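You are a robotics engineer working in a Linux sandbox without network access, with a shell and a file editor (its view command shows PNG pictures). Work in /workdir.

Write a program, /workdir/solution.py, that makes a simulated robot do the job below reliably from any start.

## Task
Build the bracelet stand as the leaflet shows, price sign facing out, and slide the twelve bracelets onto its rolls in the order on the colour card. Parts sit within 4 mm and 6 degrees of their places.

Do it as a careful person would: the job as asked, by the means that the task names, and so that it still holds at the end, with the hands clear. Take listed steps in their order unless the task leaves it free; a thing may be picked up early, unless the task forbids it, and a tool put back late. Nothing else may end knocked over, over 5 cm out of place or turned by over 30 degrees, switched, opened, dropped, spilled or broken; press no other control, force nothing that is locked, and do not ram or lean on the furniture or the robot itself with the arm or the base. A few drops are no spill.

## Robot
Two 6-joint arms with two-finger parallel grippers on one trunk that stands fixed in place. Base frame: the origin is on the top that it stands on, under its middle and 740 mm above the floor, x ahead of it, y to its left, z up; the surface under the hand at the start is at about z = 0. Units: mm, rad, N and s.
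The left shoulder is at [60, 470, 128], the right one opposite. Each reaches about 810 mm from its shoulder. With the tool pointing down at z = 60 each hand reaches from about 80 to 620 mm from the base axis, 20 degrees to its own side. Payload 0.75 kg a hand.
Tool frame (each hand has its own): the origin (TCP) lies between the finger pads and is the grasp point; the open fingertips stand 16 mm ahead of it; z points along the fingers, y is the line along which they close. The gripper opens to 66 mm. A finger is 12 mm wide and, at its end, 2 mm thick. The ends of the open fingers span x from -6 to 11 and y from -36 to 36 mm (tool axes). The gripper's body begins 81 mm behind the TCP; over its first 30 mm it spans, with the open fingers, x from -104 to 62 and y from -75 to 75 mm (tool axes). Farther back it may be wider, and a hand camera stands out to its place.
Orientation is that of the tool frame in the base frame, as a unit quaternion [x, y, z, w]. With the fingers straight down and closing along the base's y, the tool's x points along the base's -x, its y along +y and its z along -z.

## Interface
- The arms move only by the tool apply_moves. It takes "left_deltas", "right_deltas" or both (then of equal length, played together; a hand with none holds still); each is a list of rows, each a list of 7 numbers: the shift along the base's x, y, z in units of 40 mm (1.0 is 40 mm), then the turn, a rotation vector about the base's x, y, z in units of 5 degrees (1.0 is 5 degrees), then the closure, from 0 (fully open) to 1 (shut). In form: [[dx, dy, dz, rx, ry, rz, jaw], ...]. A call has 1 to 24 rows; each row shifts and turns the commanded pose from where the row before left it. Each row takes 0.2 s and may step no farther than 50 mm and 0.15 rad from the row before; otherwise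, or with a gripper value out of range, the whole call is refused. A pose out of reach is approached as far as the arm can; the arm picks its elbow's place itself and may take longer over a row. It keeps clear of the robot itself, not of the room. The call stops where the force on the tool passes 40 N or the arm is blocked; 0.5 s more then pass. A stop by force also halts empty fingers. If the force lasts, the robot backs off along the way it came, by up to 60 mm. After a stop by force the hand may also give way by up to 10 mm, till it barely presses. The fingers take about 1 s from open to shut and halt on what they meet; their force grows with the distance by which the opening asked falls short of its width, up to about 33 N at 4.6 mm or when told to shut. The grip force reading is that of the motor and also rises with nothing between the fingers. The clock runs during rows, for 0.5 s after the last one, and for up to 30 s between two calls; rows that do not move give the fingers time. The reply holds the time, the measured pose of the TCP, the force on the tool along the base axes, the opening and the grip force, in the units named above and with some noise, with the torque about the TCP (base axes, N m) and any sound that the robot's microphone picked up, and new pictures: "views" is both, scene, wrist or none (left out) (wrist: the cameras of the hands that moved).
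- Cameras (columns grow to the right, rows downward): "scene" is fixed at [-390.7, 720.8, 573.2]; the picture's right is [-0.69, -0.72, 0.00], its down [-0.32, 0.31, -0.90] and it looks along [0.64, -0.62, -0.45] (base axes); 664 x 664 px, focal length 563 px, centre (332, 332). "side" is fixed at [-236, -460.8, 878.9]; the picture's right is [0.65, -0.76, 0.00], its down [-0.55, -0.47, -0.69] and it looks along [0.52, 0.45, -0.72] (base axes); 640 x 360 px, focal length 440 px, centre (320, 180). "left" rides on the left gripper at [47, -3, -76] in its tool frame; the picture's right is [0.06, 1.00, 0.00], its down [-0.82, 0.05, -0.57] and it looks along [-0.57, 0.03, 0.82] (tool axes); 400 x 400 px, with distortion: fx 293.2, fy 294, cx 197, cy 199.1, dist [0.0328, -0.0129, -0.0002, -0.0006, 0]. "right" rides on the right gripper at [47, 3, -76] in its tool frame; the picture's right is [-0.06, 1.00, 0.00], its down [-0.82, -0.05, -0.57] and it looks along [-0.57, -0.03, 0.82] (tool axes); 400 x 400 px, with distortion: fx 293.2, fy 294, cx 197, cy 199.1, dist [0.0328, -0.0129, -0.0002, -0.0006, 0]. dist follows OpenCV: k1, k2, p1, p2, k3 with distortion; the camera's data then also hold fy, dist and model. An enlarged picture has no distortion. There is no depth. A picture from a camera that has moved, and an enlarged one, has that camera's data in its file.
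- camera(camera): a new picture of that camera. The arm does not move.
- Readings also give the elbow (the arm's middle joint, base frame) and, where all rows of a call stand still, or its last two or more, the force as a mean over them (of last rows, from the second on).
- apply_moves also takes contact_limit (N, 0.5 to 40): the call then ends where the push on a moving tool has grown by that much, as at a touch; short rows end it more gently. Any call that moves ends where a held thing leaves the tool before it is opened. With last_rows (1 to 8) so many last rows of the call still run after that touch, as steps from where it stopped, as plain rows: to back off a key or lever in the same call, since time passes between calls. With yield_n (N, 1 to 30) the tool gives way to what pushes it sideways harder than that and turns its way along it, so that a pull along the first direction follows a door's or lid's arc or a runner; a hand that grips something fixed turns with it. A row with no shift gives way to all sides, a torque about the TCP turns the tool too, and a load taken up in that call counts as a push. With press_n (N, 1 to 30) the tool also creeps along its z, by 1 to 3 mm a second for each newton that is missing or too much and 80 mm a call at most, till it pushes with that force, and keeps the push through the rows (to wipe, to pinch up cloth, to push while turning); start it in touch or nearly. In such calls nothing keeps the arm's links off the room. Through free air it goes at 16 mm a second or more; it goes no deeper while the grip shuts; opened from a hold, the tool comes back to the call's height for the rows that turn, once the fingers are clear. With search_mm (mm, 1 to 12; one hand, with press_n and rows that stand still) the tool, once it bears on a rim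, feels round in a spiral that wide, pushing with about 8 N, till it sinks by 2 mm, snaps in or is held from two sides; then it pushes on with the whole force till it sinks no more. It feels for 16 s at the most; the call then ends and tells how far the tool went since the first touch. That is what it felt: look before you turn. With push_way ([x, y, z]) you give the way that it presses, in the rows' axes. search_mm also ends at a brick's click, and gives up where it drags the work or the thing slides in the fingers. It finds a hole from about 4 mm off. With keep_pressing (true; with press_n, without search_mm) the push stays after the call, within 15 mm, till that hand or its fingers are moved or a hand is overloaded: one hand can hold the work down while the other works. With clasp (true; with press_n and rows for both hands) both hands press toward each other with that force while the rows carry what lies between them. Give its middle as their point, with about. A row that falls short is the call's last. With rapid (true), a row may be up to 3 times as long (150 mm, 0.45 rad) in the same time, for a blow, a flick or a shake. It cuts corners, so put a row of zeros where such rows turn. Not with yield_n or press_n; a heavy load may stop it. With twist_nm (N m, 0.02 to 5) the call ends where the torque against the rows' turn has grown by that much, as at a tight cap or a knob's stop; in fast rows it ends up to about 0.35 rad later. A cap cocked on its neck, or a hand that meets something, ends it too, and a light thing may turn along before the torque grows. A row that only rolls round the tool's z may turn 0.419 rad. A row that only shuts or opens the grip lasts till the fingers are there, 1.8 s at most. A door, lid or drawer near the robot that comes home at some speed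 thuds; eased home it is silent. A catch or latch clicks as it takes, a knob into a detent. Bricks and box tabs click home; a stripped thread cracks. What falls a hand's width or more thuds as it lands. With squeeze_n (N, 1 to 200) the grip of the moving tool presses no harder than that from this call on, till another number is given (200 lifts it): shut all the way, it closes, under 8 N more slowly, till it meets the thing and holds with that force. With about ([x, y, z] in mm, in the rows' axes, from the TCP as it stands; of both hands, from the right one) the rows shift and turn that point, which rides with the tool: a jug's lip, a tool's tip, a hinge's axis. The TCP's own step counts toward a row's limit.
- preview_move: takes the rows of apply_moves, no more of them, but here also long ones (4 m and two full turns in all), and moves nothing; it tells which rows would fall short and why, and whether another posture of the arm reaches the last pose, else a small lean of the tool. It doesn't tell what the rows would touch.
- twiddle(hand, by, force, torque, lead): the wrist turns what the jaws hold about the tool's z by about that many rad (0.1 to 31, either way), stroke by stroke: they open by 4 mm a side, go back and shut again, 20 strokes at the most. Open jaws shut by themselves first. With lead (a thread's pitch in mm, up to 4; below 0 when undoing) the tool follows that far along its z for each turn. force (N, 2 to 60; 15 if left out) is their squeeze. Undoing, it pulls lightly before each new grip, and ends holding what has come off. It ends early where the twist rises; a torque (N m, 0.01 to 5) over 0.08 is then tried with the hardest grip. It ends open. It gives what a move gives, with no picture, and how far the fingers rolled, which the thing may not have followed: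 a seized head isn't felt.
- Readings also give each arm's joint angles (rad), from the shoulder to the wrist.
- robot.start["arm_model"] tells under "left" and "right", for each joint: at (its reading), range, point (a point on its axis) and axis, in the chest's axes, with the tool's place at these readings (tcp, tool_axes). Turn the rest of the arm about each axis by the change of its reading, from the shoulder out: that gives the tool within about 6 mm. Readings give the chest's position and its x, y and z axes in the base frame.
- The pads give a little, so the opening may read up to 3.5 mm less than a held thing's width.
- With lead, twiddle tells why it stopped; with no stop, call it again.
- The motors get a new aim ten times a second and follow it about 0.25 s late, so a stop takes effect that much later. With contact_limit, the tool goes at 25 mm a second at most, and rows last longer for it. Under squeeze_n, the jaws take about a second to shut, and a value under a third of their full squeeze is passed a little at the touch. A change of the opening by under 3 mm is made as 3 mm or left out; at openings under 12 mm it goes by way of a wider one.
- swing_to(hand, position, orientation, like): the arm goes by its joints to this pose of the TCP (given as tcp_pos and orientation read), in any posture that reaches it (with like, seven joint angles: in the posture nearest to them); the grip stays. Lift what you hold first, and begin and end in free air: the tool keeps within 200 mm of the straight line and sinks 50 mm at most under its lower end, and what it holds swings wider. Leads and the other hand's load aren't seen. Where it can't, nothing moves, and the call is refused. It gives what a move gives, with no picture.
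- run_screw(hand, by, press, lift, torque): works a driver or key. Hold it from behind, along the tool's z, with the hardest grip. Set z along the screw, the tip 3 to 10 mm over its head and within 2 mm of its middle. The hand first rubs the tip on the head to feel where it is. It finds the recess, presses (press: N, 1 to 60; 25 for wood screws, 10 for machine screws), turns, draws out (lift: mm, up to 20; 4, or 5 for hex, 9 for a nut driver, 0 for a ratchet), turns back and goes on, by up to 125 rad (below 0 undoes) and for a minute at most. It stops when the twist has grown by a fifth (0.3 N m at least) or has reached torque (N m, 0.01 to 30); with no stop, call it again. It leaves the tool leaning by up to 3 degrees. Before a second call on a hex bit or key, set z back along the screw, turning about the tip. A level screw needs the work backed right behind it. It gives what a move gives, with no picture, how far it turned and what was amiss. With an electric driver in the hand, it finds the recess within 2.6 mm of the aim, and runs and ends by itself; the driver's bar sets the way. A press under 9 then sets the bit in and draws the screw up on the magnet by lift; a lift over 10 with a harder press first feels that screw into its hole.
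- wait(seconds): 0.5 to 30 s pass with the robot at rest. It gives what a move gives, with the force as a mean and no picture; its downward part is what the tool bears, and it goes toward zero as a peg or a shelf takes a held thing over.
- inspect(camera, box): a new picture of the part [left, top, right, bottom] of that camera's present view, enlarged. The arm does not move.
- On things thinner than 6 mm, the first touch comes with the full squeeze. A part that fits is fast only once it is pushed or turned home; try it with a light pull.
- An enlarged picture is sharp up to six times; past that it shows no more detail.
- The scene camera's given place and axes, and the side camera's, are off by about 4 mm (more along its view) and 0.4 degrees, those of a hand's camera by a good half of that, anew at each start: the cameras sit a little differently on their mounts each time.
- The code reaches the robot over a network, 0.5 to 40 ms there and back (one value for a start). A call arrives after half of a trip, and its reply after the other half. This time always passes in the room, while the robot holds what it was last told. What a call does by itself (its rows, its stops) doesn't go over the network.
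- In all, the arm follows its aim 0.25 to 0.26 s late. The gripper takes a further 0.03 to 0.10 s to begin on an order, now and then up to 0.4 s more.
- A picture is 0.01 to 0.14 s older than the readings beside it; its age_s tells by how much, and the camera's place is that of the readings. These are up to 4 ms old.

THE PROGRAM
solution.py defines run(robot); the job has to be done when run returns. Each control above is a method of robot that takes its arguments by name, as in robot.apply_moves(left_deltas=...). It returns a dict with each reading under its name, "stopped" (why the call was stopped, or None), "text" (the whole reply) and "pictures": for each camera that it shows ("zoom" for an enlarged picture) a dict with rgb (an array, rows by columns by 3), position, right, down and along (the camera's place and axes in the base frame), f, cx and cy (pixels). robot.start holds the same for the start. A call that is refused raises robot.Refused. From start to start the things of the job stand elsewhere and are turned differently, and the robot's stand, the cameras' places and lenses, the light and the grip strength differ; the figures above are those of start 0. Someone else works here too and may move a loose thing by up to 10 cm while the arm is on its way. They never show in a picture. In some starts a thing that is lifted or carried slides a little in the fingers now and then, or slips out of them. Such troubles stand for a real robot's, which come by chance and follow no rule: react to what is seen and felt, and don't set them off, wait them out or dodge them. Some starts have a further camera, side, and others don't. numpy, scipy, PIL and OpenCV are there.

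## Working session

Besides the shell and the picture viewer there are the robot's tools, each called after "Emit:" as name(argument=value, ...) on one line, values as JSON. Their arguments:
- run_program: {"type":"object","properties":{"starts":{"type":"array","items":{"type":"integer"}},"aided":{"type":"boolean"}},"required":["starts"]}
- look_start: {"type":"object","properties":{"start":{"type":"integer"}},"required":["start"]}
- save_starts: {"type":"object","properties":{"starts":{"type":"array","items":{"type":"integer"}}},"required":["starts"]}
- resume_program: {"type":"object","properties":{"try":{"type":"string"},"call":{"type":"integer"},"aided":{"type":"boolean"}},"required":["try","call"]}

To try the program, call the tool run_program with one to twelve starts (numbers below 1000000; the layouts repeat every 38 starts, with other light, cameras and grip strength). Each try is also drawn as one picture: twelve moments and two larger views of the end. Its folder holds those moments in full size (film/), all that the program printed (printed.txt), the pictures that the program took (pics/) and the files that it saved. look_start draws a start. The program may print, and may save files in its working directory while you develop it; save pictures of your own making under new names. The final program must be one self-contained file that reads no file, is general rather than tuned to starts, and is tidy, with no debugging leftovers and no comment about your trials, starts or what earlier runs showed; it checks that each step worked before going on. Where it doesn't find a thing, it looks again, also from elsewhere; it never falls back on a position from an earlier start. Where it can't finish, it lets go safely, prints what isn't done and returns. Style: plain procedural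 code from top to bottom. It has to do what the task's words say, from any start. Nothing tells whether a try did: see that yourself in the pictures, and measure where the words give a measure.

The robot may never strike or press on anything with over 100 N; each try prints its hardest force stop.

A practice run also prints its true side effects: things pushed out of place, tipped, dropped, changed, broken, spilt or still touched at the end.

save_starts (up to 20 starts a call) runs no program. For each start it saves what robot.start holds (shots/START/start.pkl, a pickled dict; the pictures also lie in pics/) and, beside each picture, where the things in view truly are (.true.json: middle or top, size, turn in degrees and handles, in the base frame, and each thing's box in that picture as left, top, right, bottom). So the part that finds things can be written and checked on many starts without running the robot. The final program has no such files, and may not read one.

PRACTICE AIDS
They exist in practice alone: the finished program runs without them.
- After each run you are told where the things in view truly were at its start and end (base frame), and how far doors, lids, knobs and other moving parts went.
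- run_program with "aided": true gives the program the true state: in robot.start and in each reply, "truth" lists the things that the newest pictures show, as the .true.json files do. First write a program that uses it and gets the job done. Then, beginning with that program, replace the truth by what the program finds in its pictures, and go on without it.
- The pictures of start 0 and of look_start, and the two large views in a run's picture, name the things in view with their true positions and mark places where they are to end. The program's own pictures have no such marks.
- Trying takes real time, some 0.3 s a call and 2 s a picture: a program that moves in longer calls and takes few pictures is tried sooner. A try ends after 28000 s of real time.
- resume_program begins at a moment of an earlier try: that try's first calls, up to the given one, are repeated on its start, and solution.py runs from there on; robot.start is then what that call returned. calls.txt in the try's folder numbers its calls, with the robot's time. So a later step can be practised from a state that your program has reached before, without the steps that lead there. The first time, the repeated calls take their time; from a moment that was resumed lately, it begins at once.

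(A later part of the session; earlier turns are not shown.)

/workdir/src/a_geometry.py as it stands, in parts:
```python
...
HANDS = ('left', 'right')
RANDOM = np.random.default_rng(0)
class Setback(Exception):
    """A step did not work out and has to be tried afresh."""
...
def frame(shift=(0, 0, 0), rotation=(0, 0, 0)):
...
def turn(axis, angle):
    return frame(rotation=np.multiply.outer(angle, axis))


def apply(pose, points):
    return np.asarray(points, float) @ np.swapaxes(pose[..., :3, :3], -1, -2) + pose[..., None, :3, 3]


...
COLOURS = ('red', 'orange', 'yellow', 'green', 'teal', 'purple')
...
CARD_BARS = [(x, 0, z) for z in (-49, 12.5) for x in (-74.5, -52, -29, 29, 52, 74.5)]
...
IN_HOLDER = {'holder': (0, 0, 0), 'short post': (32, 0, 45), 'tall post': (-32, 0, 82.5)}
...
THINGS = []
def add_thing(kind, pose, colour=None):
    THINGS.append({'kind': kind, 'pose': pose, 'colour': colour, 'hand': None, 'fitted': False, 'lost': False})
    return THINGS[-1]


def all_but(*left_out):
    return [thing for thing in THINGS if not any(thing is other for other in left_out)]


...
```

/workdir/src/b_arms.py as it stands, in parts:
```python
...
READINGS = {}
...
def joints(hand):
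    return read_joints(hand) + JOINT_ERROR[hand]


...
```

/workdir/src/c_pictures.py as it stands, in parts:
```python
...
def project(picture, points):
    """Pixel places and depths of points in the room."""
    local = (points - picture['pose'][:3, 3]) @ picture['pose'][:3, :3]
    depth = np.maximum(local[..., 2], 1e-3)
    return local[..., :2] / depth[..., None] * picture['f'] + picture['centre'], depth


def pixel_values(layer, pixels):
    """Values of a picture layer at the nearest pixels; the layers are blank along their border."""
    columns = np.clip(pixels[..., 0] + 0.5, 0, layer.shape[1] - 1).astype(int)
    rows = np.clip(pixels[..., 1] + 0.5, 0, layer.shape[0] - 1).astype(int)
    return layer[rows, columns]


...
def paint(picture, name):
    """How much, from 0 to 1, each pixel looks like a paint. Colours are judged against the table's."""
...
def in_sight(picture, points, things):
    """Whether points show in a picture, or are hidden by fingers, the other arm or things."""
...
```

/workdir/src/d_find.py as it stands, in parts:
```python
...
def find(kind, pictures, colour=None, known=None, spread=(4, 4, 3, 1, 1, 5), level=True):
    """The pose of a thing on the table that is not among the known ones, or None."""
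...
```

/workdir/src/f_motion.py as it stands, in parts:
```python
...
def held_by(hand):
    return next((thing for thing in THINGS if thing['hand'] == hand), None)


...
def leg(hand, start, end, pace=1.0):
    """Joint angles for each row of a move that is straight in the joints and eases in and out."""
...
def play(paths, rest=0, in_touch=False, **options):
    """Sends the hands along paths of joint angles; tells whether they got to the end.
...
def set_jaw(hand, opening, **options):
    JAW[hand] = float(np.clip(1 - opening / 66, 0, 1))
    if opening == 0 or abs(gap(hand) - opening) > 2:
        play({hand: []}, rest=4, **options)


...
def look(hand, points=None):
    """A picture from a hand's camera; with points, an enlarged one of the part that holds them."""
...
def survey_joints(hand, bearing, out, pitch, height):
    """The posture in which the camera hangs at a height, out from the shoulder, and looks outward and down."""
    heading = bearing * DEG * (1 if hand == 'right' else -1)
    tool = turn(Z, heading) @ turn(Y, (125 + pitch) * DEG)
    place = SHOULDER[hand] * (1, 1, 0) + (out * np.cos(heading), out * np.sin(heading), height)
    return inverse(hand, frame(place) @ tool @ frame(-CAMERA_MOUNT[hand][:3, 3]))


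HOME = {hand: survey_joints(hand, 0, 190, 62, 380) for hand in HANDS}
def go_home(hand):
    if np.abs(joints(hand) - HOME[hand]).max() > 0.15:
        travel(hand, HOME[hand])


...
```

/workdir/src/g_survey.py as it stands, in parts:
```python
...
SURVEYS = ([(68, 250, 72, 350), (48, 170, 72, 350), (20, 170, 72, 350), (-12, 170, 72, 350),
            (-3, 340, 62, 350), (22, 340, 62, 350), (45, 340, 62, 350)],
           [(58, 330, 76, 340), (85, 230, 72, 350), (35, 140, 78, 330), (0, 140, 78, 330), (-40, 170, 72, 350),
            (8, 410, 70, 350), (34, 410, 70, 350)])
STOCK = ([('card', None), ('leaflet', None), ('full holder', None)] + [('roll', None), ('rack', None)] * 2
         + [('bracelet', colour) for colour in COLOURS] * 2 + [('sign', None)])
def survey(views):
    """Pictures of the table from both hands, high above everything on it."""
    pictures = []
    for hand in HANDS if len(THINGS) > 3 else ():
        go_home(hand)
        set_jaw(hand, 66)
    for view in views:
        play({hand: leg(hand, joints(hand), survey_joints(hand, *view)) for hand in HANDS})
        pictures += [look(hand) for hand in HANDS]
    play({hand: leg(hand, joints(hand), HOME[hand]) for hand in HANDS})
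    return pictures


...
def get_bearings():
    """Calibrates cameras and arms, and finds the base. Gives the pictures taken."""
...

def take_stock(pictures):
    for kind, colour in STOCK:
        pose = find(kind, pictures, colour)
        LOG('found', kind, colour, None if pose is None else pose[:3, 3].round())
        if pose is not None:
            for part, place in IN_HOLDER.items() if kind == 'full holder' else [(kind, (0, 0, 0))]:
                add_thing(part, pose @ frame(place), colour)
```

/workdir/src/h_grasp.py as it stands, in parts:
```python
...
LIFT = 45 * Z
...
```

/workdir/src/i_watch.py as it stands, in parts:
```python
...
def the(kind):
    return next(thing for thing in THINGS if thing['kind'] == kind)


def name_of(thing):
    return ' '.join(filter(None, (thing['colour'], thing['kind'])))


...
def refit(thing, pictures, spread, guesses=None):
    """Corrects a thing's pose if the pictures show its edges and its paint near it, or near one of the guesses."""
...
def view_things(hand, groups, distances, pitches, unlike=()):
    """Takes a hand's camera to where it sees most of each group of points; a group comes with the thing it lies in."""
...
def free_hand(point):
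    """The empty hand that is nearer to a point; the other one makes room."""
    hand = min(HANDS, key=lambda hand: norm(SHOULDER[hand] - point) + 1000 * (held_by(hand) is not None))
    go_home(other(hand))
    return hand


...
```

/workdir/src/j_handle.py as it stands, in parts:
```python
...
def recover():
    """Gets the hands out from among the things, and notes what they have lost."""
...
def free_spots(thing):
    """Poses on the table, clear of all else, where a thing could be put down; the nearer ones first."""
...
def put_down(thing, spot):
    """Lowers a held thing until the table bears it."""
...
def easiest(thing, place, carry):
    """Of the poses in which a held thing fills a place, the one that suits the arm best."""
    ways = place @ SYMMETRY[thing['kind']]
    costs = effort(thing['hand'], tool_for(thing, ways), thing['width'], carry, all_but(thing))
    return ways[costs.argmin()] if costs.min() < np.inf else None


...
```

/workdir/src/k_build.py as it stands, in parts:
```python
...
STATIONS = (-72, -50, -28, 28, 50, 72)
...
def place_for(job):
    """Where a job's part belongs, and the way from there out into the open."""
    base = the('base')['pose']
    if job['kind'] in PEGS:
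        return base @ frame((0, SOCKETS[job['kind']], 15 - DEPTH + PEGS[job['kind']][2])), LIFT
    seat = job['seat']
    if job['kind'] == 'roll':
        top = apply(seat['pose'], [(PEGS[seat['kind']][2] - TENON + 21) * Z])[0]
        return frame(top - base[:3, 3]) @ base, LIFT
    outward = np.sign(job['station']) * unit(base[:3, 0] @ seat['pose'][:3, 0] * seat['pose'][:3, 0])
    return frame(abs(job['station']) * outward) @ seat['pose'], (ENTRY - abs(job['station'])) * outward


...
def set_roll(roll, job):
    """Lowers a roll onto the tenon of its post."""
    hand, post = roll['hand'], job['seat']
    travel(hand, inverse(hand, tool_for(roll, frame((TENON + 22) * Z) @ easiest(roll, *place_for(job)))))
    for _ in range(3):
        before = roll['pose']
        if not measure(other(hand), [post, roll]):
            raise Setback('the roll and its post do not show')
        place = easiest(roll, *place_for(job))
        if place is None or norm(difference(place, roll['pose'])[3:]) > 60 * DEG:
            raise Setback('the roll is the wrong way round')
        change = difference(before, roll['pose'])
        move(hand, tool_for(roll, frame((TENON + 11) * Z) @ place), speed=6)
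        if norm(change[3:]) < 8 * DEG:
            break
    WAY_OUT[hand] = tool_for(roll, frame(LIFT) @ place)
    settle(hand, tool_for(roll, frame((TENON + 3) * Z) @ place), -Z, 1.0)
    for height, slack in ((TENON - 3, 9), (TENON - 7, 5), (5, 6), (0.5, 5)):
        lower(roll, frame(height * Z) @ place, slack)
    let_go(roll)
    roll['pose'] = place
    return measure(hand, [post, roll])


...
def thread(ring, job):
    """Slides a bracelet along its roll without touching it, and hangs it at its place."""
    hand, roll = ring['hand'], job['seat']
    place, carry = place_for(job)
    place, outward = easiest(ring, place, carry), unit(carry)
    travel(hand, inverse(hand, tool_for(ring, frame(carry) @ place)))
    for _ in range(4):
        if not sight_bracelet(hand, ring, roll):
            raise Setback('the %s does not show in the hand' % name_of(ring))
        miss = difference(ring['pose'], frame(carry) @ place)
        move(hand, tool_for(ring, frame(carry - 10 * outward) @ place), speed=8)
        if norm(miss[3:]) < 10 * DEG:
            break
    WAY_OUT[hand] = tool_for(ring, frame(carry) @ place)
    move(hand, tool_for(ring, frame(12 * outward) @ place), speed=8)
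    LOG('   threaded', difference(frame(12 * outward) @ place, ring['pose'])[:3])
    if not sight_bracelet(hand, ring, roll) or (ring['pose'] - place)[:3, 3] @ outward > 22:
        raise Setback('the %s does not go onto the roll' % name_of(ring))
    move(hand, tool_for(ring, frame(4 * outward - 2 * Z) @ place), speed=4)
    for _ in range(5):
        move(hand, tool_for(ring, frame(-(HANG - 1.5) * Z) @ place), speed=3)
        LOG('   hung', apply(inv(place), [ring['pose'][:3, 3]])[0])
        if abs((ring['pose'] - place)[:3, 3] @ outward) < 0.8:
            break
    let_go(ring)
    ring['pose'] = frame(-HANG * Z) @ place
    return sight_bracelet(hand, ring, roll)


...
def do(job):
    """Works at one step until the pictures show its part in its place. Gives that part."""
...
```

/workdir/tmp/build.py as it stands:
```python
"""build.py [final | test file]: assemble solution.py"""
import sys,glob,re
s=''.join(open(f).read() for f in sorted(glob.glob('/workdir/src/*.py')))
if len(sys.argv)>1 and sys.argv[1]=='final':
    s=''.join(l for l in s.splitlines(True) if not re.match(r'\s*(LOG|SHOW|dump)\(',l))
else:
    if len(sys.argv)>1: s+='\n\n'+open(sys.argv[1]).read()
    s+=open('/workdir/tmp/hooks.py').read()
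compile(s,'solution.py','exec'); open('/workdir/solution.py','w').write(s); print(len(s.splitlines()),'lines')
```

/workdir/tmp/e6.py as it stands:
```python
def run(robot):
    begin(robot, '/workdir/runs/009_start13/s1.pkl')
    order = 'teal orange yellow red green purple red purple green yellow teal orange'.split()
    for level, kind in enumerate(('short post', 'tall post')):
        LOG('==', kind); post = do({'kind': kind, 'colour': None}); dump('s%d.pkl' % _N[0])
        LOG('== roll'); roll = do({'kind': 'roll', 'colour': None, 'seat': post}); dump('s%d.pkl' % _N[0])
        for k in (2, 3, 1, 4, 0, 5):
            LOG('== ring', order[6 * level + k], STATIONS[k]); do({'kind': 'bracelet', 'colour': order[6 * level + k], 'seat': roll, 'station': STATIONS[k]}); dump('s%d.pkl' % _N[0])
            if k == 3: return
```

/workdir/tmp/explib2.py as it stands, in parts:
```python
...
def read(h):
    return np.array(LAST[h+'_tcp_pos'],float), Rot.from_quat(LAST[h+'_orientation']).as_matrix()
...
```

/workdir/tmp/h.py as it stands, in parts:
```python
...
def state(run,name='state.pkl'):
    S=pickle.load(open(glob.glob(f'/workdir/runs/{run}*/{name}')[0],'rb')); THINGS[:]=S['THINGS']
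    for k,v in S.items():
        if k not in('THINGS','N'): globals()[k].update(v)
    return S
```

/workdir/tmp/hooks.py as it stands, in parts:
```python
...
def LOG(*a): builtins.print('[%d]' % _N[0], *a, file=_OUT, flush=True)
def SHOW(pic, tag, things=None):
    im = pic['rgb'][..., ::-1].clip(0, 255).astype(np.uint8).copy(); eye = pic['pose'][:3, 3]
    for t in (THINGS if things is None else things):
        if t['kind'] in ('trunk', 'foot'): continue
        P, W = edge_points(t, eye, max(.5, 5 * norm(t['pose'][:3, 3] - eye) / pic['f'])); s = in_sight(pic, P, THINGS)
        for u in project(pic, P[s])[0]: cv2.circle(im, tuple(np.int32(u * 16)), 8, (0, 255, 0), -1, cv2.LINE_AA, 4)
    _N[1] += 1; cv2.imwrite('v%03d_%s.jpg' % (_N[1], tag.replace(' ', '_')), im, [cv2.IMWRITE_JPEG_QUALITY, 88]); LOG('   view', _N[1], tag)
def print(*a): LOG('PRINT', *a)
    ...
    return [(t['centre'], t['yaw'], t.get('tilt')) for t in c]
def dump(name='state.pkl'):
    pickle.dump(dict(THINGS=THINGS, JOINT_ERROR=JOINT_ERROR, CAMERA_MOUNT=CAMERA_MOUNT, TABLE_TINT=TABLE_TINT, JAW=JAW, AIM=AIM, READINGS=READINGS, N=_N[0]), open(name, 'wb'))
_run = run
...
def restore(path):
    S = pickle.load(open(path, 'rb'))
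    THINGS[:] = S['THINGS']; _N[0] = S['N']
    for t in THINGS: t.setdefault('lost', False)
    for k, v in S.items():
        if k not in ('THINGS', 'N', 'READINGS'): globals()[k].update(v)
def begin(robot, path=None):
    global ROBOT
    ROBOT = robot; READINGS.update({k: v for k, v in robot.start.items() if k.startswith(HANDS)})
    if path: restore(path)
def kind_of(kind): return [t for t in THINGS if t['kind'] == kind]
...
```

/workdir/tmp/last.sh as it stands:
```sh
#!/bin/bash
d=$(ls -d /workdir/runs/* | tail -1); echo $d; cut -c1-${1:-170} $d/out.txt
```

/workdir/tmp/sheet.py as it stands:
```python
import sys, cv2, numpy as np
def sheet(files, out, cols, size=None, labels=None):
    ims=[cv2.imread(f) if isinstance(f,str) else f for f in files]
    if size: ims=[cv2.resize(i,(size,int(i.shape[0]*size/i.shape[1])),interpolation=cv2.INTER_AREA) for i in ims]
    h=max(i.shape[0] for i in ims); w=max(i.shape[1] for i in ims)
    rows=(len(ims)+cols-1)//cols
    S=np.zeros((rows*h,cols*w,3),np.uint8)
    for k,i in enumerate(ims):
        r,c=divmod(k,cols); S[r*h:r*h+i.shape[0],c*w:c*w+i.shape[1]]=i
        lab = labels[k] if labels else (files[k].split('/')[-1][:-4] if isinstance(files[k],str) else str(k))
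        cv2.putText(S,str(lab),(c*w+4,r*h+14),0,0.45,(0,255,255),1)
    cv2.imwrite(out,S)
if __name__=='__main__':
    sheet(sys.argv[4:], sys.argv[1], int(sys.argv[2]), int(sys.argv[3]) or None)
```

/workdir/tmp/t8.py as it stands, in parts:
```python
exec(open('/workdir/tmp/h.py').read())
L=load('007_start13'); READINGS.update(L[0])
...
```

```bash
cd /workdir; python3 - <<'E'
import re
p='src/g_survey.py'; s=open(p).read()
i=s.index('def take_stock')
s=s[:i]+'''def take_stock(pictures):
    """Finds the things on the table, and looks again from elsewhere for those that it misses."""
    missing = list(STOCK)
    for views in ((), SURVEYS[1], SURVEYS[0]):
        pictures += survey(views)
        for kind, colour in list(missing):
            pose = find(kind, pictures, colour)
            LOG('found', kind, colour, None if pose is None else pose[:3, 3].round())
            if pose is not None:
                missing.remove((kind, colour))
                for part, place in IN_HOLDER.items() if kind == 'full holder' else [(kind, (0, 0, 0))]:
                    add_thing(part, pose @ frame(place), colour)
        if all(kind == 'rack' for kind, _ in missing):
            return
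    print('Not found:', ', '.join(name_of({'kind': kind, 'colour': colour}) for kind, colour in missing))
'''
s=s.replace('''    pictures = []
    for hand in HANDS if len(THINGS) > 3 else ():
        go_home(hand)
        set_jaw(hand, 66)
    for view in views:
        play({hand: leg(hand, joints(hand), survey_joints(hand, *view)) for hand in HANDS})
        pictures += [look(hand) for hand in HANDS]
    play({hand: leg(hand, joints(hand), HOME[hand]) for hand in HANDS})
    return pictures
''','''    pictures = []
    for hand in HANDS if len(THINGS) > 3 else ():
        go_home(hand)
        set_jaw(hand, 66)
    for view in views:
        play({hand: leg(hand, joints(hand), survey_joints(hand, *view)) for hand in HANDS})
        pictures += [look(hand) for hand in HANDS]
    play({hand: leg(hand, joints(hand), HOME[hand]) for hand in HANDS})
    return pictures
''')
open(p,'w').write(s)
E
cat > src/m_main.py <<'E'


# ---------------------------------------------------------------- the job

def read_card():
    """The bracelets' colours from left to right, for the lower roll and then the upper one."""
    card, pictures, votes = the('card'), [], np.zeros((len(CARD_BARS), len(COLOURS)))
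    spots = np.array(CARD_BARS)[:, None] + RANDOM.uniform(-1, 1, (20, 3)) * (4, 0, 10) - 1.5 * Y
    hand = free_hand(card['pose'][:3, 3])
    for _ in range(5):
        view_things(hand, [(apply(card['pose'], spots.reshape(-1, 3)), None)], (300, 360), (35, 50), pictures)
        pictures.append(look(hand))
        if not refit(card, pictures[-1:], (10, 10, 3, 1, 1, 4)):
            pose = find('card', pictures[-1:], known=all_but(card))
            if pose is None:
                continue
            card['pose'] = pose
        SHOW(pictures[-1], 'card')
        for vote, points in zip(votes, apply(card['pose'], spots)):
            pixels = project(pictures[-1], points[in_sight(pictures[-1], points, all_but(card))])[0]
            vote += [pixel_values(paint(pictures[-1], colour), pixels).sum() / len(points) for colour in COLOURS]
        colours, ranked = [COLOURS[k] for k in votes.argmax(1)], np.sort(votes)
        LOG('card', colours, ranked[:, -1], ranked[:, -2])
        if sorted(colours) == sorted(COLOURS * 2) and (ranked[:, -1] > 2 * ranked[:, -2] + 0.3).all():
            return colours
    raise Setback('the colour card cannot be read')


def plan_jobs(colours):
    """The steps of the leaflet. The bracelets go on from the middle outward, on each side in turn."""
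    jobs = []
    for level, kind in enumerate(('short post', 'tall post')):
        post = {'kind': kind, 'colour': None}
        roll = {'kind': 'roll', 'colour': None, 'on': post}
        jobs += [post, roll] + [{'kind': 'bracelet', 'colour': colours[6 * level + k], 'on': roll, 'station': STATIONS[k]}
                                for k in (2, 3, 1, 4, 0, 5)]
    return jobs + [{'kind': 'sign', 'colour': None}]


def stand_clear():
    """Puts down what the hands still hold, and takes them away from the work."""
    recover()
    for hand in HANDS:
        for spot in free_spots(held_by(hand))[:40] if held_by(hand) else ():
            try:
                if held_by(hand) and easiest(held_by(hand), spot, LIFT) is not None:
                    put_down(held_by(hand), spot)
            except Setback:
                recover()
        try:
            go_home(hand)
        except Setback as setback:
            print('Not done:', setback)


def run(robot):
    global ROBOT
    ROBOT = robot
    READINGS.update({name: value for name, value in robot.start.items() if name.startswith(HANDS)})
    jobs = []
    try:
        take_stock(get_bearings())
        jobs = plan_jobs(read_card())
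        for job in jobs:
            LOG('==', name_of(job), job.get('station', ''))
            do(job)
            dump('s%d.pkl' % _N[0])
        print('The stand is built.')
    except Setback as setback:
        undone = [name_of(job) for job in jobs if not job.get('part', {}).get('fitted')]
        print('Stopped: %s. Not done: %s.' % (setback, ', '.join(undone) or 'the whole job'))
    stand_clear()
E
python3 - <<'E'
p='/workdir/src/k_build.py'; s=open(p).read()
s=s.replace("seat = job['seat']","seat = job['on']['part']").replace("hand, post = roll['hand'], job['seat']","hand, post = roll['hand'], job['on']['part']").replace("hand, roll = ring['hand'], job['seat']","hand, roll = ring['hand'], job['on']['part']")
open(p,'w').write(s)
p='/workdir/tmp/hooks.py'; s=open(p).read()
s=s.replace("def dump(name='state.pkl'):\n    pickle.dump(dict(THINGS=THINGS,","def dump(name='state.pkl', jobs=None):\n    pickle.dump(dict(JOBS=jobs, THINGS=THINGS,")
s=s.replace("if k not in ('THINGS', 'N', 'READINGS'): globals()[k].update(v)","if k not in ('THINGS', 'N', 'READINGS', 'JOBS'): globals()[k].update(v)\n    return S.get('JOBS')")
s=s.replace("    if path: restore(path)","    if path: return restore(path)")
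open(p,'w').write(s)
p='/workdir/src/m_main.py'; s=open(p).read()
s=s.replace("dump('s%d.pkl' % _N[0])","dump('s%d.pkl' % _N[0], jobs)")
open(p,'w').write(s)
p='/workdir/tmp/h.py'; s=open(p).read()
s=s.replace("if k not in('THINGS','N')","if k not in('THINGS','N','JOBS')")
open(p,'w').write(s)
E
grep -n "seat" src/*.py; python3 tmp/build.py
```

```text
src/k_build.py:22:    seat = job['on']['part']
src/k_build.py:24:        top = apply(seat['pose'], [(PEGS[seat['kind']][2] - TENON + 21) * Z])[0]
src/k_build.py:26:    outward = np.sign(job['station']) * unit(base[:3, 0] @ seat['pose'][:3, 0] * seat['pose'][:3, 0])
src/k_build.py:27:    return frame(abs(job['station']) * outward) @ seat['pose'], (ENTRY - abs(job['station'])) * outward
1690 lines
```

View /workdir/start0/pics/000_side.png

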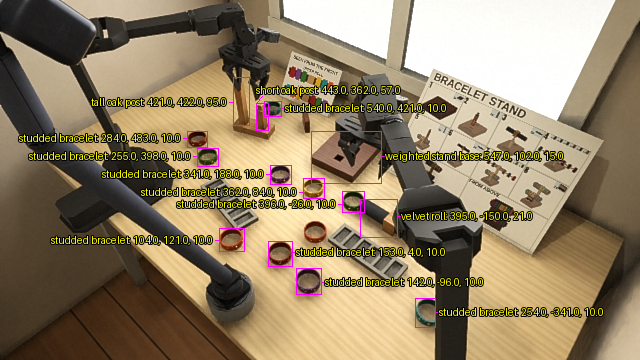

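Emit:
run_program(starts=[13])

```text
start 13: the program ran to its end; ended at 1318 s after 680 calls; force stops 1, the hardest at 40 N; side effects: none; picture: runs/018_start13/film.png
truly, at the start (base frame, mm): weighted stand base middle [395.0, 100.0, 15.0], turned -90.0 degrees; short oak post middle [490.0, 318.0, 57.0], turned -90.0 degrees; velvet roll middle [395.0, -150.0, 21.0], turned -90.0 degrees; studded bracelet middle [305.0, 530.0, 10.0], turned -124.0 degrees; studded bracelet middle [531.0, 469.0, 10.0], turned 72.0 degrees; studded bracelet middle [398.0, 253.0, 10.0], turned 109.0 degrees; studded bracelet middle [470.0, -13.0, 10.0], turned 94.0 degrees; studded bracelet middle [366.0, -321.0, 10.0], turned 137.0 degrees; studded bracelet middle [326.0, -25.0, 10.0], turned -150.0 degrees; tall oak post middle [490.0, 382.0, 95.0], turned -90.0 degrees; velvet roll middle [469.0, -202.0, 21.0], turned -80.0 degrees; studded bracelet middle [574.0, 276.0, 10.0], turned 102.0 degrees; studded bracelet middle [395.0, 344.0, 10.0], turned 59.0 degrees; studded bracelet middle [163.0, 216.0, 10.0], turned -73.0 degrees; studded bracelet middle [190.0, -288.0, 10.0], turned 56.0 degrees; studded bracelet middle [182.0, -88.0, 10.0], turned 179.0 degrees
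truly, at the end (base frame, mm): weighted stand base middle [395.0, 100.0, 15.0], turned -90.0 degrees; short oak post middle [360.0, 100.0, 61.0], turned 179.0 degrees; velvet roll middle [460.0, 100.0, 191.0], turned -90.0 degrees; studded bracelet middle [365.0, 173.0, 109.0], turned 88.0 degrees; studded bracelet middle [459.0, 27.0, 184.0], turned 90.0 degrees; studded bracelet middle [362.0, 128.0, 109.0], turned 87.0 degrees; studded bracelet middle [358.0, 73.0, 109.0], turned -93.0 degrees; studded bracelet middle [357.0, 51.0, 109.0], turned -93.0 degrees; studded bracelet middle [356.0, 27.0, 109.0], turned -93.0 degrees; tall oak post middle [460.0, 100.0, 99.0], turned -90.0 degrees; velvet roll middle [360.0, 100.0, 116.0], turned -93.0 degrees; studded bracelet middle [460.0, 174.0, 184.0], turned 89.0 degrees; studded bracelet middle [460.0, 152.0, 184.0], turned 91.0 degrees; studded bracelet middle [460.0, 130.0, 184.0], turned 90.0 degrees; studded bracelet middle [460.0, 71.0, 184.0], turned -88.0 degrees; studded bracelet middle [460.0, 50.0, 184.0], turned -88.0 degrees
```

```bash
cd /workdir; tmp/last.sh 150 | grep -E "==|PRINT|SETBACK|off by|stopped|card|real time|TEXT|Trace|Error"
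```

```text
[56]   find card None [661. 361.  65.] -95 sum 4.18 max 0.79 share 0.91
[56] found card None [663. 369.  65.]
[58]    refit card [-11.52  -7.93   6.75  -0.23   0.87  -1.12] share 0.92 paint 0.93 doubt 0.35
[58]    view 1 card
[58] card ['teal', 'orange', 'yellow', 'red', 'green', 'purple', 'red', 'purple', 'green', 'yellow', 'teal', 'orange'] [1. 1. 1. 1. 1. 1. 1. 1. 1. 1. 
[58] == short post 
[91]    off by 0.7 mm 0.3 deg
[91] == roll 
[96] PRINT Trying again: the roll is not where it was
[96] SETBACK the roll is not where it was
[98]    off by 334.4 mm 10.1 deg
[100] PRINT Trying again: the roll is not where it was
[100] SETBACK the roll is not where it was
[102] PRINT Looking for the roll
[104]    off by 398.2 mm 9.8 deg
[109] stopped: stopped in row 8 (right hand): the force on the tool passed its limit at 40 N (the readings are from after the stop); the commanded pos
[109] PRINT Trying again: the right arm was stopped on its way
[109] SETBACK the right arm was stopped on its way
[111]    off by 396.7 mm 9.9 deg
[153]    off by 0.4 mm 0.3 deg
[153] == yellow bracelet -28
[175]    off by 0.2 mm 2.1 deg
[175] == red bracelet 28
[199]    off by 0.9 mm 3.8 deg
[199] == orange bracelet -50
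[216] PRINT Trying again: the orange bracelet does not go onto the roll
[216] SETBACK the orange bracelet does not go onto the roll
[231]    off by 1.2 mm 0.8 deg
[231] == green bracelet 50
[252]    off by 2.3 mm 3.9 deg
[252] == teal bracelet -72
[274]    off by 4.9 mm 3.6 deg
[291]    off by 2.4 mm 2.9 deg
[291] == purple bracelet 72
[308] PRINT Trying again: the purple bracelet does not go onto the roll
[308] SETBACK the purple bracelet does not go onto the roll
[313] PRINT Trying again: the stand is not where it was
[313] SETBACK the stand is not where it was
[315] PRINT Looking for the base
[323] PRINT Trying again: the purple bracelet does not show in the hand
[323] SETBACK the purple bracelet does not show in the hand
[325] PRINT Moving the purple bracelet to a handier spot.
[325] PRINT Trying again: the purple bracelet is out of reach
[325] SETBACK the purple bracelet is out of reach
[329] PRINT Trying again: the stand is not where it was
[329] SETBACK the stand is not where it was
[331] PRINT Looking for the base
[338] PRINT Trying again: the purple bracelet does not show in the hand
[338] SETBACK the purple bracelet does not show in the hand
[350]    off by 1.5 mm 3.6 deg
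[350] == tall post 
[387]    off by 0.9 mm 0.6 deg
[387] == roll 
[389] PRINT Moving the roll to a handier spot.
[409]    off by 379.1 mm 18.4 deg
[441] PRINT Trying again: the roll does not go in
[441] SETBACK the roll does not go in
[472]    off by 1.0 mm 0.6 deg
[472] == green bracelet -28
[495]    off by 2.5 mm 1.6 deg
[495] == yellow bracelet 28
[514] PRINT Trying again: the yellow bracelet does not go onto the roll
[514] SETBACK the yellow bracelet does not go onto the roll
[528]    off by 1.6 mm 4.2 deg
[528] == purple bracelet -50
[551]    off by 0.9 mm 2.8 deg
[551] == teal bracelet 50
[573]    off by 0.1 mm 2.4 deg
[573] == red bracelet -72
[595]    off by 1.6 mm 2.1 deg
[595] == orange bracelet 72
[618]    off by 1.8 mm 1.9 deg
[618] == sign 
[622] PRINT Moving the sign to a handier spot.
[622] PRINT Trying again: the sign is out of reach
[622] SETBACK the sign is out of reach
[624]    off by 297.0 mm 180.0 deg
[626] PRINT Moving the sign to a handier spot.
[626] PRINT Trying again: the sign is out of reach
[626] SETBACK the sign is out of reach
[628]    off by 296.6 mm 179.8 deg
[630] PRINT Moving the sign to a handier spot.
[630] PRINT Trying again: the sign is out of reach
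[630] SETBACK the sign is out of reach
[632]    off by 297.0 mm 179.8 deg
[634] PRINT Moving the sign to a handier spot.
[634] PRINT Trying again: the sign is out of reach
[634] SETBACK the sign is out of reach
[636]    off by 296.7 mm 179.8 deg
[638] PRINT Moving the sign to a handier spot.
[638] PRINT Trying again: the sign is out of reach
[638] SETBACK the sign is out of reach
[640]    off by 296.6 mm 179.8 deg
[642] PRINT Moving the sign to a handier spot.
[642] PRINT Trying again: the sign is out of reach
[642] SETBACK the sign is out of reach
[644]    off by 297.0 mm 179.7 deg
[646] PRINT Moving the sign to a handier spot.
[646] PRINT Trying again: the sign is out of reach
[646] SETBACK the sign is out of reach
[648]    off by 296.7 mm 179.8 deg
[650] PRINT Moving the sign to a handier spot.
[650] PRINT Trying again: the sign is out of reach
[650] SETBACK the sign is out of reach
[652]    off by 297.3 mm 179.8 deg
[654] PRINT Moving the sign to a handier spot.
[654] PRINT Trying again: the sign is out of reach
[654] SETBACK the sign is out of reach
[656]    off by 296.7 mm 179.8 deg
[658] PRINT Moving the sign to a handier spot.
[658] PRINT Trying again: the sign is out of reach
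[658] SETBACK the sign is out of reach
[660]    off by 296.7 mm 179.8 deg
[662] PRINT Moving the sign to a handier spot.
[662] PRINT Trying again: the sign is out of reach
[662] SETBACK the sign is out of reach
[664]    off by 296.8 mm 179.7 deg
[666] PRINT Moving the sign to a handier spot.
[666] PRINT Trying again: the sign is out of reach
[666] SETBACK the sign is out of reach
[668]    off by 297.0 mm 179.7 deg
[670] PRINT Moving the sign to a handier spot.
[670] PRINT Trying again: the sign is out of reach
[670] SETBACK the sign is out of reach
[672]    off by 297.0 mm 179.7 deg
[674] PRINT Moving the sign to a handier spot.
[674] PRINT Trying again: the sign is out of reach
[674] SETBACK the sign is out of reach
[676] PRINT Stopped: the sign could not be fitted. Not done: sign.
[680] real time 499 cpu 108
```

View /workdir/runs/018_start13/film.png

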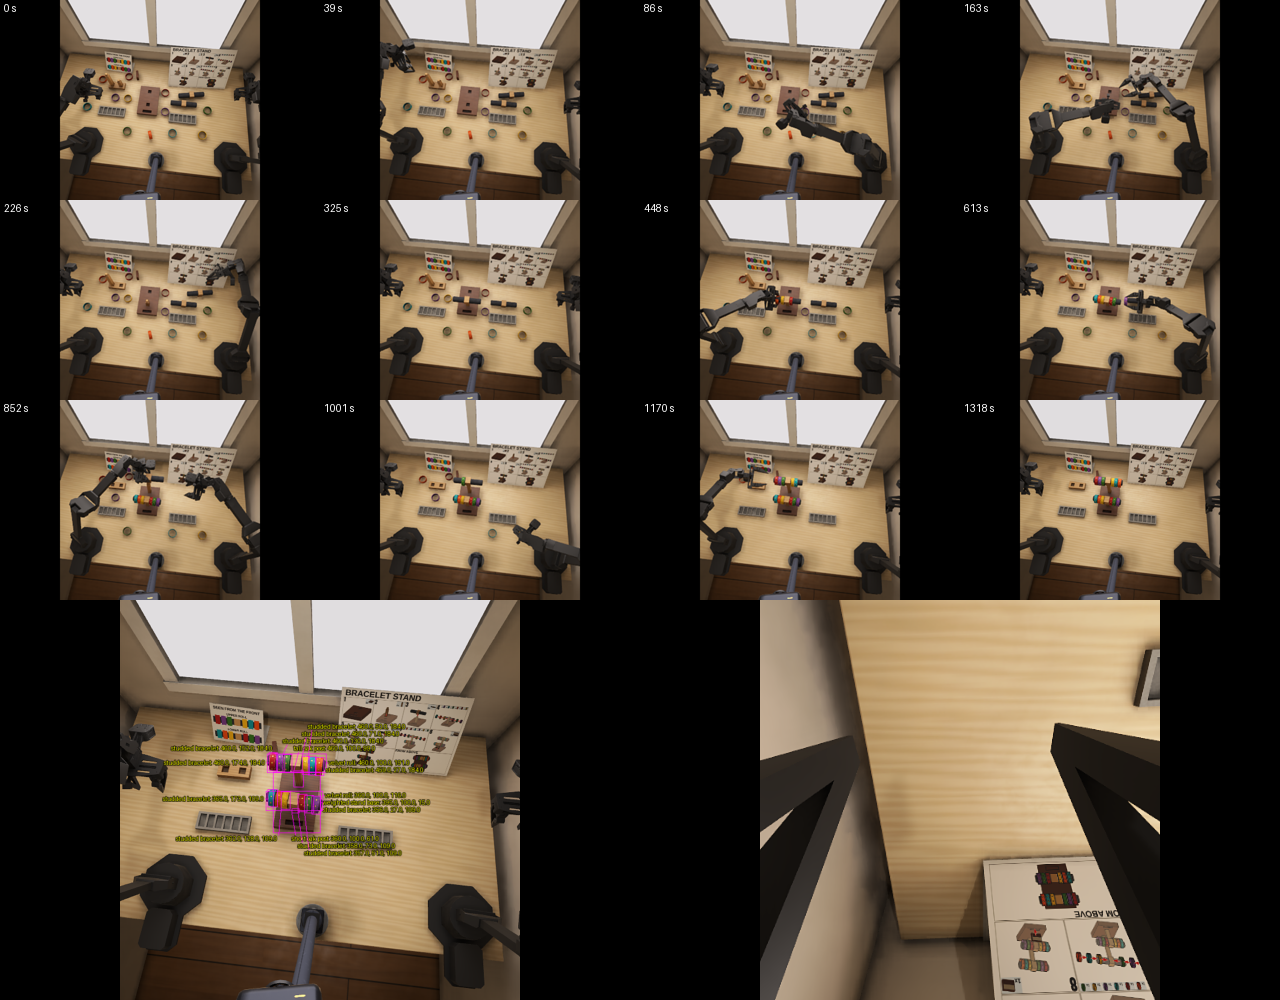

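```bash
cd /workdir; cp -r src tmp/src_018; awk -F'[][]' '$2>=91 && $2<=155' runs/018_start13/out.txt | cut -c1-260 | grep -v "find "; grep "found" runs/018_start13/out.txt | tr '\n' ';'; sed -n '105,112p' runs/018_start13/calls.txt | cut -c1-200
```

```text
[91]    refit short post [-0.18  0.03  0.65  0.04 -0.09  0.29] share 0.94 paint 0.86 doubt 0.13
[91]    view 6 measure
[91]    view 7 measure
[91]    off by 0.7 mm 0.3 deg
[91] == roll 
[93]    refit roll [-0.18  0.63 -1.02  0.38 -0.16  0.03] share 1.00 paint 0.95 doubt 0.93
[93]    refit roll [ 1.08 -0.25 -0.33  0.09 -0.34 -0.12] share 0.97 paint 0.75 doubt 0.50
[93]    view 8 locate
[93]    orient [ 0.   -0.35 -0.32  0.  ]
[96]    refit roll [ 2.06  6.86 -0.02  0.24  0.03  0.53] share 0.34 paint 0.71 doubt 0.81
[96]    view 9 take
[96] PRINT Trying again: the roll is not where it was
[96] SETBACK the roll is not where it was
[98]    off by 334.4 mm 10.1 deg
[100]    refit roll [-1.17 -0.65 -0.36  0.19 -0.1  -0.35] share 0.99 paint 0.95 doubt 0.79
[100]    refit roll [14.16  9.26  0.12  0.02  0.07 -7.64] share 0.42 paint 0.65 doubt 1.00
[100]    view 10 missed
[100] PRINT Trying again: the roll is not where it was
[100] SETBACK the roll is not where it was
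[102] PRINT Looking for the roll
[104]    view 11 search
[104]    off by 398.2 mm 9.8 deg
[106]    refit roll [-0.86  0.26 -0.87 -0.08  0.13  0.06] share 1.00 paint 0.88 doubt 0.73
[106]    view 12 locate
[106]    orient [ 0.    0.   -0.32  0.  ]
[108]    refit roll [-2.01  0.5   0.29  0.18  0.06 -0.02] share 0.98 paint 0.95 doubt 0.67
[108]    view 13 locate
[108]    orient [ 0.    0.   -0.34 -0.35]
[109] stopped: stopped in row 8 (right hand): the force on the tool passed its limit at 40 N (the readings are from after the stop); the commanded pose is now the measured one
[109] PRINT Trying again: the right arm was stopped on its way
[109] SETBACK the right arm was stopped on its way
[111]    off by 396.7 mm 9.9 deg
[113]    refit roll [-2.09  1.42 -0.65  0.09  0.02 -0.33] share 0.96 paint 0.90 doubt 1.40
[113]    refit roll [ 0.7   0.89 -0.22  0.07 -0.18 -0.07] share 0.95 paint 0.97 doubt 0.66
[113]    view 14 locate
[113]    orient [ 0.    0.   -0.32  0.  ]
[115]    refit roll [ 2.04 -2.6   0.59 -0.09 -0.05 -0.09] share 0.97 paint 0.94 doubt 0.49
[115]    view 15 locate
[115]    orient [ 0.    0.   -0.31  0.  ]
[117]    refit roll [ 0.78  1.37  0.97 -0.11 -0.1   0.15] share 0.88 paint 0.84 doubt 0.87
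[117]    view 16 locate
[117]    orient [ 0.   -0.35 -0.3   0.  ]
[120]    refit roll [-2.16  0.79 -1.17  0.34  0.23  0.06] share 1.00 paint 0.95 doubt 0.31
[120]    view 17 take
[123]    at grasp [-1.09  0.19  0.3 ] dislike 1.0
[124]    gripped 41.7 23.8
[129]    camera [-0.58  0.23  0.36  0.35  0.08 -0.14] share 0.95 doubt 0.28
[132]    camera [ 1.99  0.69  1.22 -0.05 -0.48  0.16] share 0.97 doubt 0.80
[134]    refit short post [-0.   -0.16  0.02 -0.1   0.15  0.46] share 0.96 paint 0.96 doubt 0.21
[134]    refit roll [ 0.94 -0.18  1.32 -0.59 -0.56  0.1 ] share 0.88 paint 0.72 doubt 0.12
[134]    orient [ 0.    0.   -0.33  0.  ]
[134]    view 18 measure
[134]    view 19 measure
[136]    settle [0.8 1.  0. ] [ 0.3 -0.  -0.2]
[137]    settle [-0.8  0.1  1.2] [-0.2  0.1  0.4]
[138]    settle [1.1 1.2 1.5] [ 0.3 -0.3 -0.1]
[139]    settle [-0.6 -1.2 -2.5] [-0.1  0.1 -0.2]
[140]    settle [-0.2 -0.   3.8] [-0.1  0.1  0.2]
[141]    lower [-0.05 -0.06  2.07  0.06 -0.01 -0.05] [-0.4, -1.0, -1.6]
[142]    lower [ 0.53  0.63  2.97  0.13 -0.03 -0.06] [1.9, 2.0, -0.3]
[143]    lower [-0.14 -1.18  0.17 -0.13 -0.27  0.04] [-3.8, -5.8, -1.9]
[144]    lower [-1.02  0.32  0.61  0.18  0.07  0.18] [0.0, 0.3, 0.5]
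[148]    camera [-1.19  1.09  1.86  0.24 -0.47  0.08] share 0.98 doubt 0.43
[151]    camera [ 2.17 -0.61  1.84  0.18 -0.22 -0.21] share 0.95 doubt 0.35
[153]    refit short post [-0.04  0.48 -0.   -0.08 -0.02 -0.82] share 0.96 paint 0.95 doubt 3.00
[153]    refit roll [-0.47  0.62 -0.16  0.13 -0.3   0.06] share 0.94 paint 0.90 doubt 0.12
[153]    orient [ 0.   -0.35 -0.34 -0.35]
[153]    view 20 measure
[153]    view 21 measure
[153]    off by 0.4 mm 0.3 deg
[153] == yellow bracelet -28
[155]    refit yellow bracelet [ 1.13 -1.08  0.65 -0.42 -0.08 -0.  ] share 0.91 paint 0.96 doubt 0.62
[155]    view 22 locate
[56] found card None [663. 369.  65.];[56] found leaflet None [604. -10. 129.];[56] found full holder None [489. 353.  12.];[56] found roll None [ 398. -148.   21.];[56] found rack None [290. 353.   7.];[56] found roll None [ 471. -198.   21.];[56] found rack None [ 293. -148.    7.];[56] found bracelet red [472.  -9.  10.];[56] found bracelet orange [156.  59.  29.];[56] found bracelet yellow [398. 256.  10.];[56] found bracelet green [163. 220.  10.];[56] found bracelet teal [184. -87.  10.];[56] found bracelet purple [329. -24.  10.];[56] found bracelet red [575. 278.  10.];[56] found bracelet orange [530. 472.  10.];[56] found bracelet yellow [ 193. -285.   10.];[56] found bracelet green [ 369. -320.   10.];[56] found bracelet teal [304. 531.  10.];[56] found bracelet purple [394. 347.  10.];[56] found sign None [587. 212.  22.];105 221.9 s apply_moves
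106 221.9 s camera
107 226.2 s apply_moves
108 226.2 s camera
109 228.4 s apply_moves
110 229.7 s apply_moves
111 231.0 s apply_moves
112 232.4 s apply_moves
```

```bash
cd /workdir; awk -F'[][]' '$2>=155 && $2<=350' runs/018_start13/out.txt | cut -c1-130 | grep -v "find " | grep -v "locate" | awk '!/refit (rack|holder|tall|sign)/' | head -150
```

```text
[155]    refit yellow bracelet [ 1.13 -1.08  0.65 -0.42 -0.08 -0.  ] share 0.91 paint 0.96 doubt 0.62
[158]    refit yellow bracelet [ 0.15  0.55  0.56 -0.82  0.06 -0.07] share 0.87 paint 0.95 doubt 0.32
[158]    view 23 take
[161]    at grasp [-0.57  0.26 -1.27] dislike 0.2222222222222222
[162]    gripped 55.2 12.7
[166]    camera [ 0.77 -3.28  2.77 -0.58 -0.09  0.2 ] share 0.91 doubt 1.69
[166]    refit yellow bracelet [ 0.75  3.53 -2.49  1.01  0.04 -1.26] share 0.67 paint 0.88 doubt 0.16
[166]    view 24 bracelet
[168]    threaded [-1.64  1.6  -2.51]
[169]    camera [ 0.33  0.11  2.04 -0.96  0.33 -0.18] share 0.90 doubt 0.40
[169]    refit yellow bracelet [ 0.17 -2.71  0.62 -0.31  0.   -1.55] share 0.65 paint 0.61 doubt 0.20
[169]    view 25 bracelet
[171]    hung [-0.94 -1.98 -3.28]
[172]    hung [ 0.38 -3.32 -4.4 ]
[175]    camera [ 0.75 -1.26  2.34 -0.97 -0.68 -0.07] share 0.93 doubt 0.63
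[175]    refit yellow bracelet [-0.75 -0.24 -0.91 -1.87 -0.02  0.98] share 0.74 paint 0.83 doubt 0.45
[175]    view 26 bracelet
[175]    off by 0.2 mm 2.1 deg
[175] == red bracelet 28
[179]    refit red bracelet [ 1.15 -0.43  0.31  0.21 -0.01  0.01] share 0.83 paint 0.90 doubt 0.62
[182]    refit red bracelet [ 0.76 -0.24  0.76  2.36 -0.13  0.13] share 0.80 paint 0.92 doubt 0.34
[182]    view 28 take
[185]    at grasp [ 0.11 -0.35 -0.44] dislike 0.1111111111111111
[186]    gripped 56.1 13.0
[191]    camera [-1.32  0.51  0.58  0.09 -0.45 -0.3 ] share 0.86 doubt 5.06
[191]    refit red bracelet [ 1.11  0.01 -1.42  0.71  0.14  2.64] share 0.71 paint 0.88 doubt 0.17
[191]    view 29 bracelet
[193]    threaded [-1.16 -0.31 -3.04]
[194]    camera [-0.89  0.16  1.42  0.12  0.14 -0.13] share 0.93 doubt 0.21
[194]    refit red bracelet [-0.83 -0.75  0.47  2.44  0.01 -1.48] share 0.73 paint 0.83 doubt 0.16
[194]    view 30 bracelet
[196]    hung [-0.61 -6.32 -1.54]
[199]    camera [-0.82 -0.47  1.35  0.64 -0.27 -0.17] share 0.94 doubt 0.55
[199]    refit red bracelet [-0.12  0.87 -0.34 -3.47 -0.02  1.56] share 0.84 paint 0.86 doubt 0.38
[199]    view 31 bracelet
[199]    off by 0.9 mm 3.8 deg
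[199] == orange bracelet -50
[203]    refit orange bracelet [-2.95 -0.03 -0.71 -0.27 -0.1  -0.16] share 0.77 paint 0.90 doubt 0.79
[205]    refit orange bracelet [ 1.04  0.87 -0.69  0.79  0.28 -0.17] share 1.00 paint 0.83 doubt 0.52
[205]    view 33 take
[208]    at grasp [-1.57 -0.82  0.99] dislike 1.1111111111111112
[209]    gripped 54.6 14.0
[213]    camera [ 0.87 -0.22  1.31 -0.56 -0.    0.22] share 1.00 doubt 1.62
[213]    refit orange bracelet [-2.07  0.84 -0.6   0.67  0.01  0.08] share 0.86 paint 0.76 doubt 0.18
[213]    view 34 bracelet
[215]    threaded [-3.39  0.03 -3.82]
[216]    camera [ 1.13  0.37  1.96 -0.36 -2.28  1.09] share 0.93 doubt 0.24
[216]    refit orange bracelet [ 0.94  3.37 -4.77  7.12 -0.03  0.58] share 0.47 paint 0.93 doubt 0.34
[216]    view 35 bracelet
[216] PRINT Trying again: the orange bracelet does not go onto the roll
[216] SETBACK the orange bracelet does not go onto the roll
[222]    camera [ 0.52  0.04  0.37 -0.24 -1.02 -0.01] share 0.82 doubt 0.69
[222]    refit orange bracelet [-0.92  0.15  0.18  0.64  0.01  0.22] share 0.92 paint 0.88 doubt 0.17
[222]    view 36 bracelet
[224]    threaded [-1.57  1.68  0.69]
[225]    camera [ 0.65 -0.2  -0.41  0.39 -1.21  0.3 ] share 0.80 doubt 0.21
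[225]    refit orange bracelet [-0.05 -3.21 -1.21 -8.05 -0.09 -1.94] share 0.65 paint 0.66 doubt 0.32
[225]    view 37 bracelet
[227]    hung [ 0.82 -2.07 -4.23]
[228]    hung [ 0.21 -0.95 -4.08]
[231]    camera [-0.28  0.38  0.22  0.38  0.54  0.14] share 0.84 doubt 0.25
[231]    refit orange bracelet [ 0.05 -1.2   0.55  0.42  0.    0.62] share 0.87 paint 0.84 doubt 0.55
[231]    view 38 bracelet
[231]    off by 1.2 mm 0.8 deg
[231] == green bracelet 50
[234]    refit green bracelet [ 0.14  0.1   0.5   0.1  -0.11 -0.01] share 0.93 paint 0.91 doubt 0.63
[236]    refit green bracelet [-0.31  0.04  0.37 -0.41 -1.09  0.  ] share 0.90 paint 0.88 doubt 0.29
[236]    view 40 take
[239]    at grasp [ 0.37 -0.37  0.63] dislike 0.2222222222222222
[240]    gripped 54.6 13.2
[244]    camera [-0.75  0.16  1.94  0.34 -1.23 -0.24] share 0.76 doubt 0.77
[244]    refit green bracelet [ 1.82  0.8  -2.66 -2.43  0.02  0.45] share 0.67 paint 0.94 doubt 0.16
[244]    view 41 bracelet
[246]    threaded [ 0.04 -0.54 -2.04]
[247]    camera [-0.64  0.91  1.62 -0.44 -0.28  0.  ] share 0.79 doubt 0.33
[247]    refit green bracelet [-0.42 -1.9  -0.39  4.71  0.01  2.33] share 0.75 paint 0.64 doubt 0.19
[247]    view 42 bracelet
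[249]    hung [-0.19  3.75  3.56]
[252]    camera [-0.22 -0.65  1.81 -0.03 -1.22 -0.31] share 0.84 doubt 0.61
[252]    refit green bracelet [-0.21  2.31 -1.04 -2.73 -0.01 -2.79] share 0.86 paint 0.79 doubt 0.44
[252]    view 43 bracelet
[252]    off by 2.3 mm 3.9 deg
[252] == teal bracelet -72
[256]    refit teal bracelet [ 0.54  0.56  1.15  0.34  0.14 -0.  ] share 0.92 paint 0.93 doubt 0.53
[258]    refit teal bracelet [ 0.56  0.81 -0.06 -1.05 -0.96 -0.09] share 0.89 paint 0.88 doubt 0.32
[258]    view 45 take
[261]    at grasp [ 0.44  0.48 -0.01] dislike 0.2222222222222222
[262]    gripped 55.8 12.3
[266]    camera [ 0.61 -0.01 -0.14  1.34  0.16 -0.19] share 0.75 doubt 0.76
[266]    refit teal bracelet [-0.51 -0.91 -3.51  0.32 -0.01  0.55] share 0.64 paint 0.99 doubt 0.16
[266]    view 46 bracelet
[268]    threaded [-1.19 -0.62 -0.94]
[269]    camera [ 1.04 -0.51  3.02 -2.07  0.08  0.18] share 0.60 doubt 0.39
[269]    camera [ 0.9   1.01  3.17 -1.54  0.3   0.39] share 0.66 doubt 0.35
[269]    refit teal bracelet [ 0.98 -0.65  1.68 -0.16  0.01 -1.82] share 0.75 paint 0.89 doubt 0.16
[269]    view 47 bracelet
[271]    hung [ 0.77  6.61 -0.85]
[274]    camera [ 0.91  7.33  2.52 -0.58 -0.    0.22] share 0.78 doubt 0.66
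[274]    refit teal bracelet [-0.06 -4.91  0.6  -3.56 -0.02 -0.2 ] share 0.79 paint 0.71 doubt 0.31
[274]    view 48 bracelet
[274]    off by 4.9 mm 3.6 deg
[276]    refit teal bracelet [0.82 5.78 0.77 0.28 0.02 1.81] share 0.87 paint 0.78 doubt 0.28
[276]    view 49 take
[279]    at grasp [ 0.38 -0.25  0.42] dislike 0.2222222222222222
[280]    gripped 55.8 13.8
[283]    camera [0.7  1.48 1.47 0.39 0.05 0.1 ] share 0.77 doubt 0.75
[283]    refit teal bracelet [-1.21 -1.98 -3.    4.72  0.05 -0.66] share 0.66 paint 0.95 doubt 0.15
[283]    view 50 bracelet
[285]    threaded [-0.86  0.88 -0.16]
[286]    camera [ 0.43 -1.07  2.38 -1.39  0.32  0.11] share 0.71 doubt 0.39
[286]    refit teal bracelet [ 0.75  2.83  1.89 -0.26  0.   -1.24] share 0.75 paint 0.96 doubt 0.15
[286]    view 51 bracelet
[288]    hung [-0.12  5.19 -0.11]
[291]    camera [ 0.67  2.51  2.75 -2.08 -1.33  0.18] share 0.74 doubt 0.77
[291]    refit teal bracelet [-0.37 -2.45  1.03  2.83  0.01  0.63] share 0.92 paint 0.88 doubt 0.29
[291]    view 52 bracelet
[291]    off by 2.4 mm 2.9 deg
[291] == purple bracelet 72
[295]    refit purple bracelet [-0.3   1.46 -0.31  0.14  0.11  0.  ] share 0.82 paint 0.90 doubt 0.69
[297]    refit purple bracelet [-0.2  -1.22  1.92  0.8  -0.83 -0.1 ] share 0.82 paint 0.84 doubt 0.29
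[297]    view 54 take
[300]    at grasp [ 0.16 -0.03 -0.71] dislike 0.2222222222222222
[301]    gripped 56.4 13.9
[305]    camera [-1.   -1.08  3.14  0.83  0.06  1.06] share 0.78 doubt 0.66
[305]    refit purple bracelet [-0.75  2.03 -2.34 -2.87 -0.05 -2.12] share 0.69 paint 0.95 doubt 0.17
[305]    view 55 bracelet
[307]    threaded [14.87 -8.24  8.78]
[308]    camera [ 1.86  8.03  2.08 -4.34 -0.35  2.03] share 0.83 doubt 0.57
[308]    refit purple bracelet [ -3.96 -10.03  -8.39   7.12  -0.21   1.99] share 0.61 paint 0.98 doubt 0.17
[308]    view 56 bracelet
[308] PRINT Trying again: the purple bracelet does not go onto the roll
[308] SETBACK the purple bracelet does not go onto the roll
[313]    camera [ 0.09 -0.27  1.65 -0.39 -1.09 -3.86] share 0.62 doubt 2.59
[313]    camera [ 0.92  0.21  1.65 -0.79 -0.51 -4.38] share 0.60 doubt 2.85
[313]    view 57 unsteady
[313] PRINT Trying again: the stand is not where it was
[313] SETBACK the stand is not where it was
[315] PRINT Looking for the base
[320]    view 58 search
[323]    camera [-0.22  1.15  0.88 -1.41 -1.38 -3.14] share 0.70 doubt 0.82
[323]    refit purple bracelet [13.27 11.06  0.58 -3.96  0.13  4.73] share 0.54 paint 0.95 doubt 0.23
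[323]    view 59 bracelet
[323] PRINT Trying again: the purple bracelet does not show in the hand
[323] SETBACK the purple bracelet does not show in the hand
[325] PRINT Moving the purple bracelet to a handier spot.
[325] PRINT Trying again: the purple bracelet is out of reach
[325] SETBACK the purple bracelet is out of reach
[329]    camera [ 0.1   0.3  -0.04 -1.91 -1.1  -3.61] share 0.64 doubt 0.68
[329]    camera [-0.03  1.06  2.45  0.58 -0.47 -3.27] share 0.65 doubt 0.67
[329]    view 60 unsteady
```

```bash
cd /workdir/runs/018_start13; python3 /workdir/tmp/sheet.py /workdir/tmp/a.png 3 400 v024* v025* v026* v034* v035* v046* v047* v055* v056*
```

```text
(no output)
```

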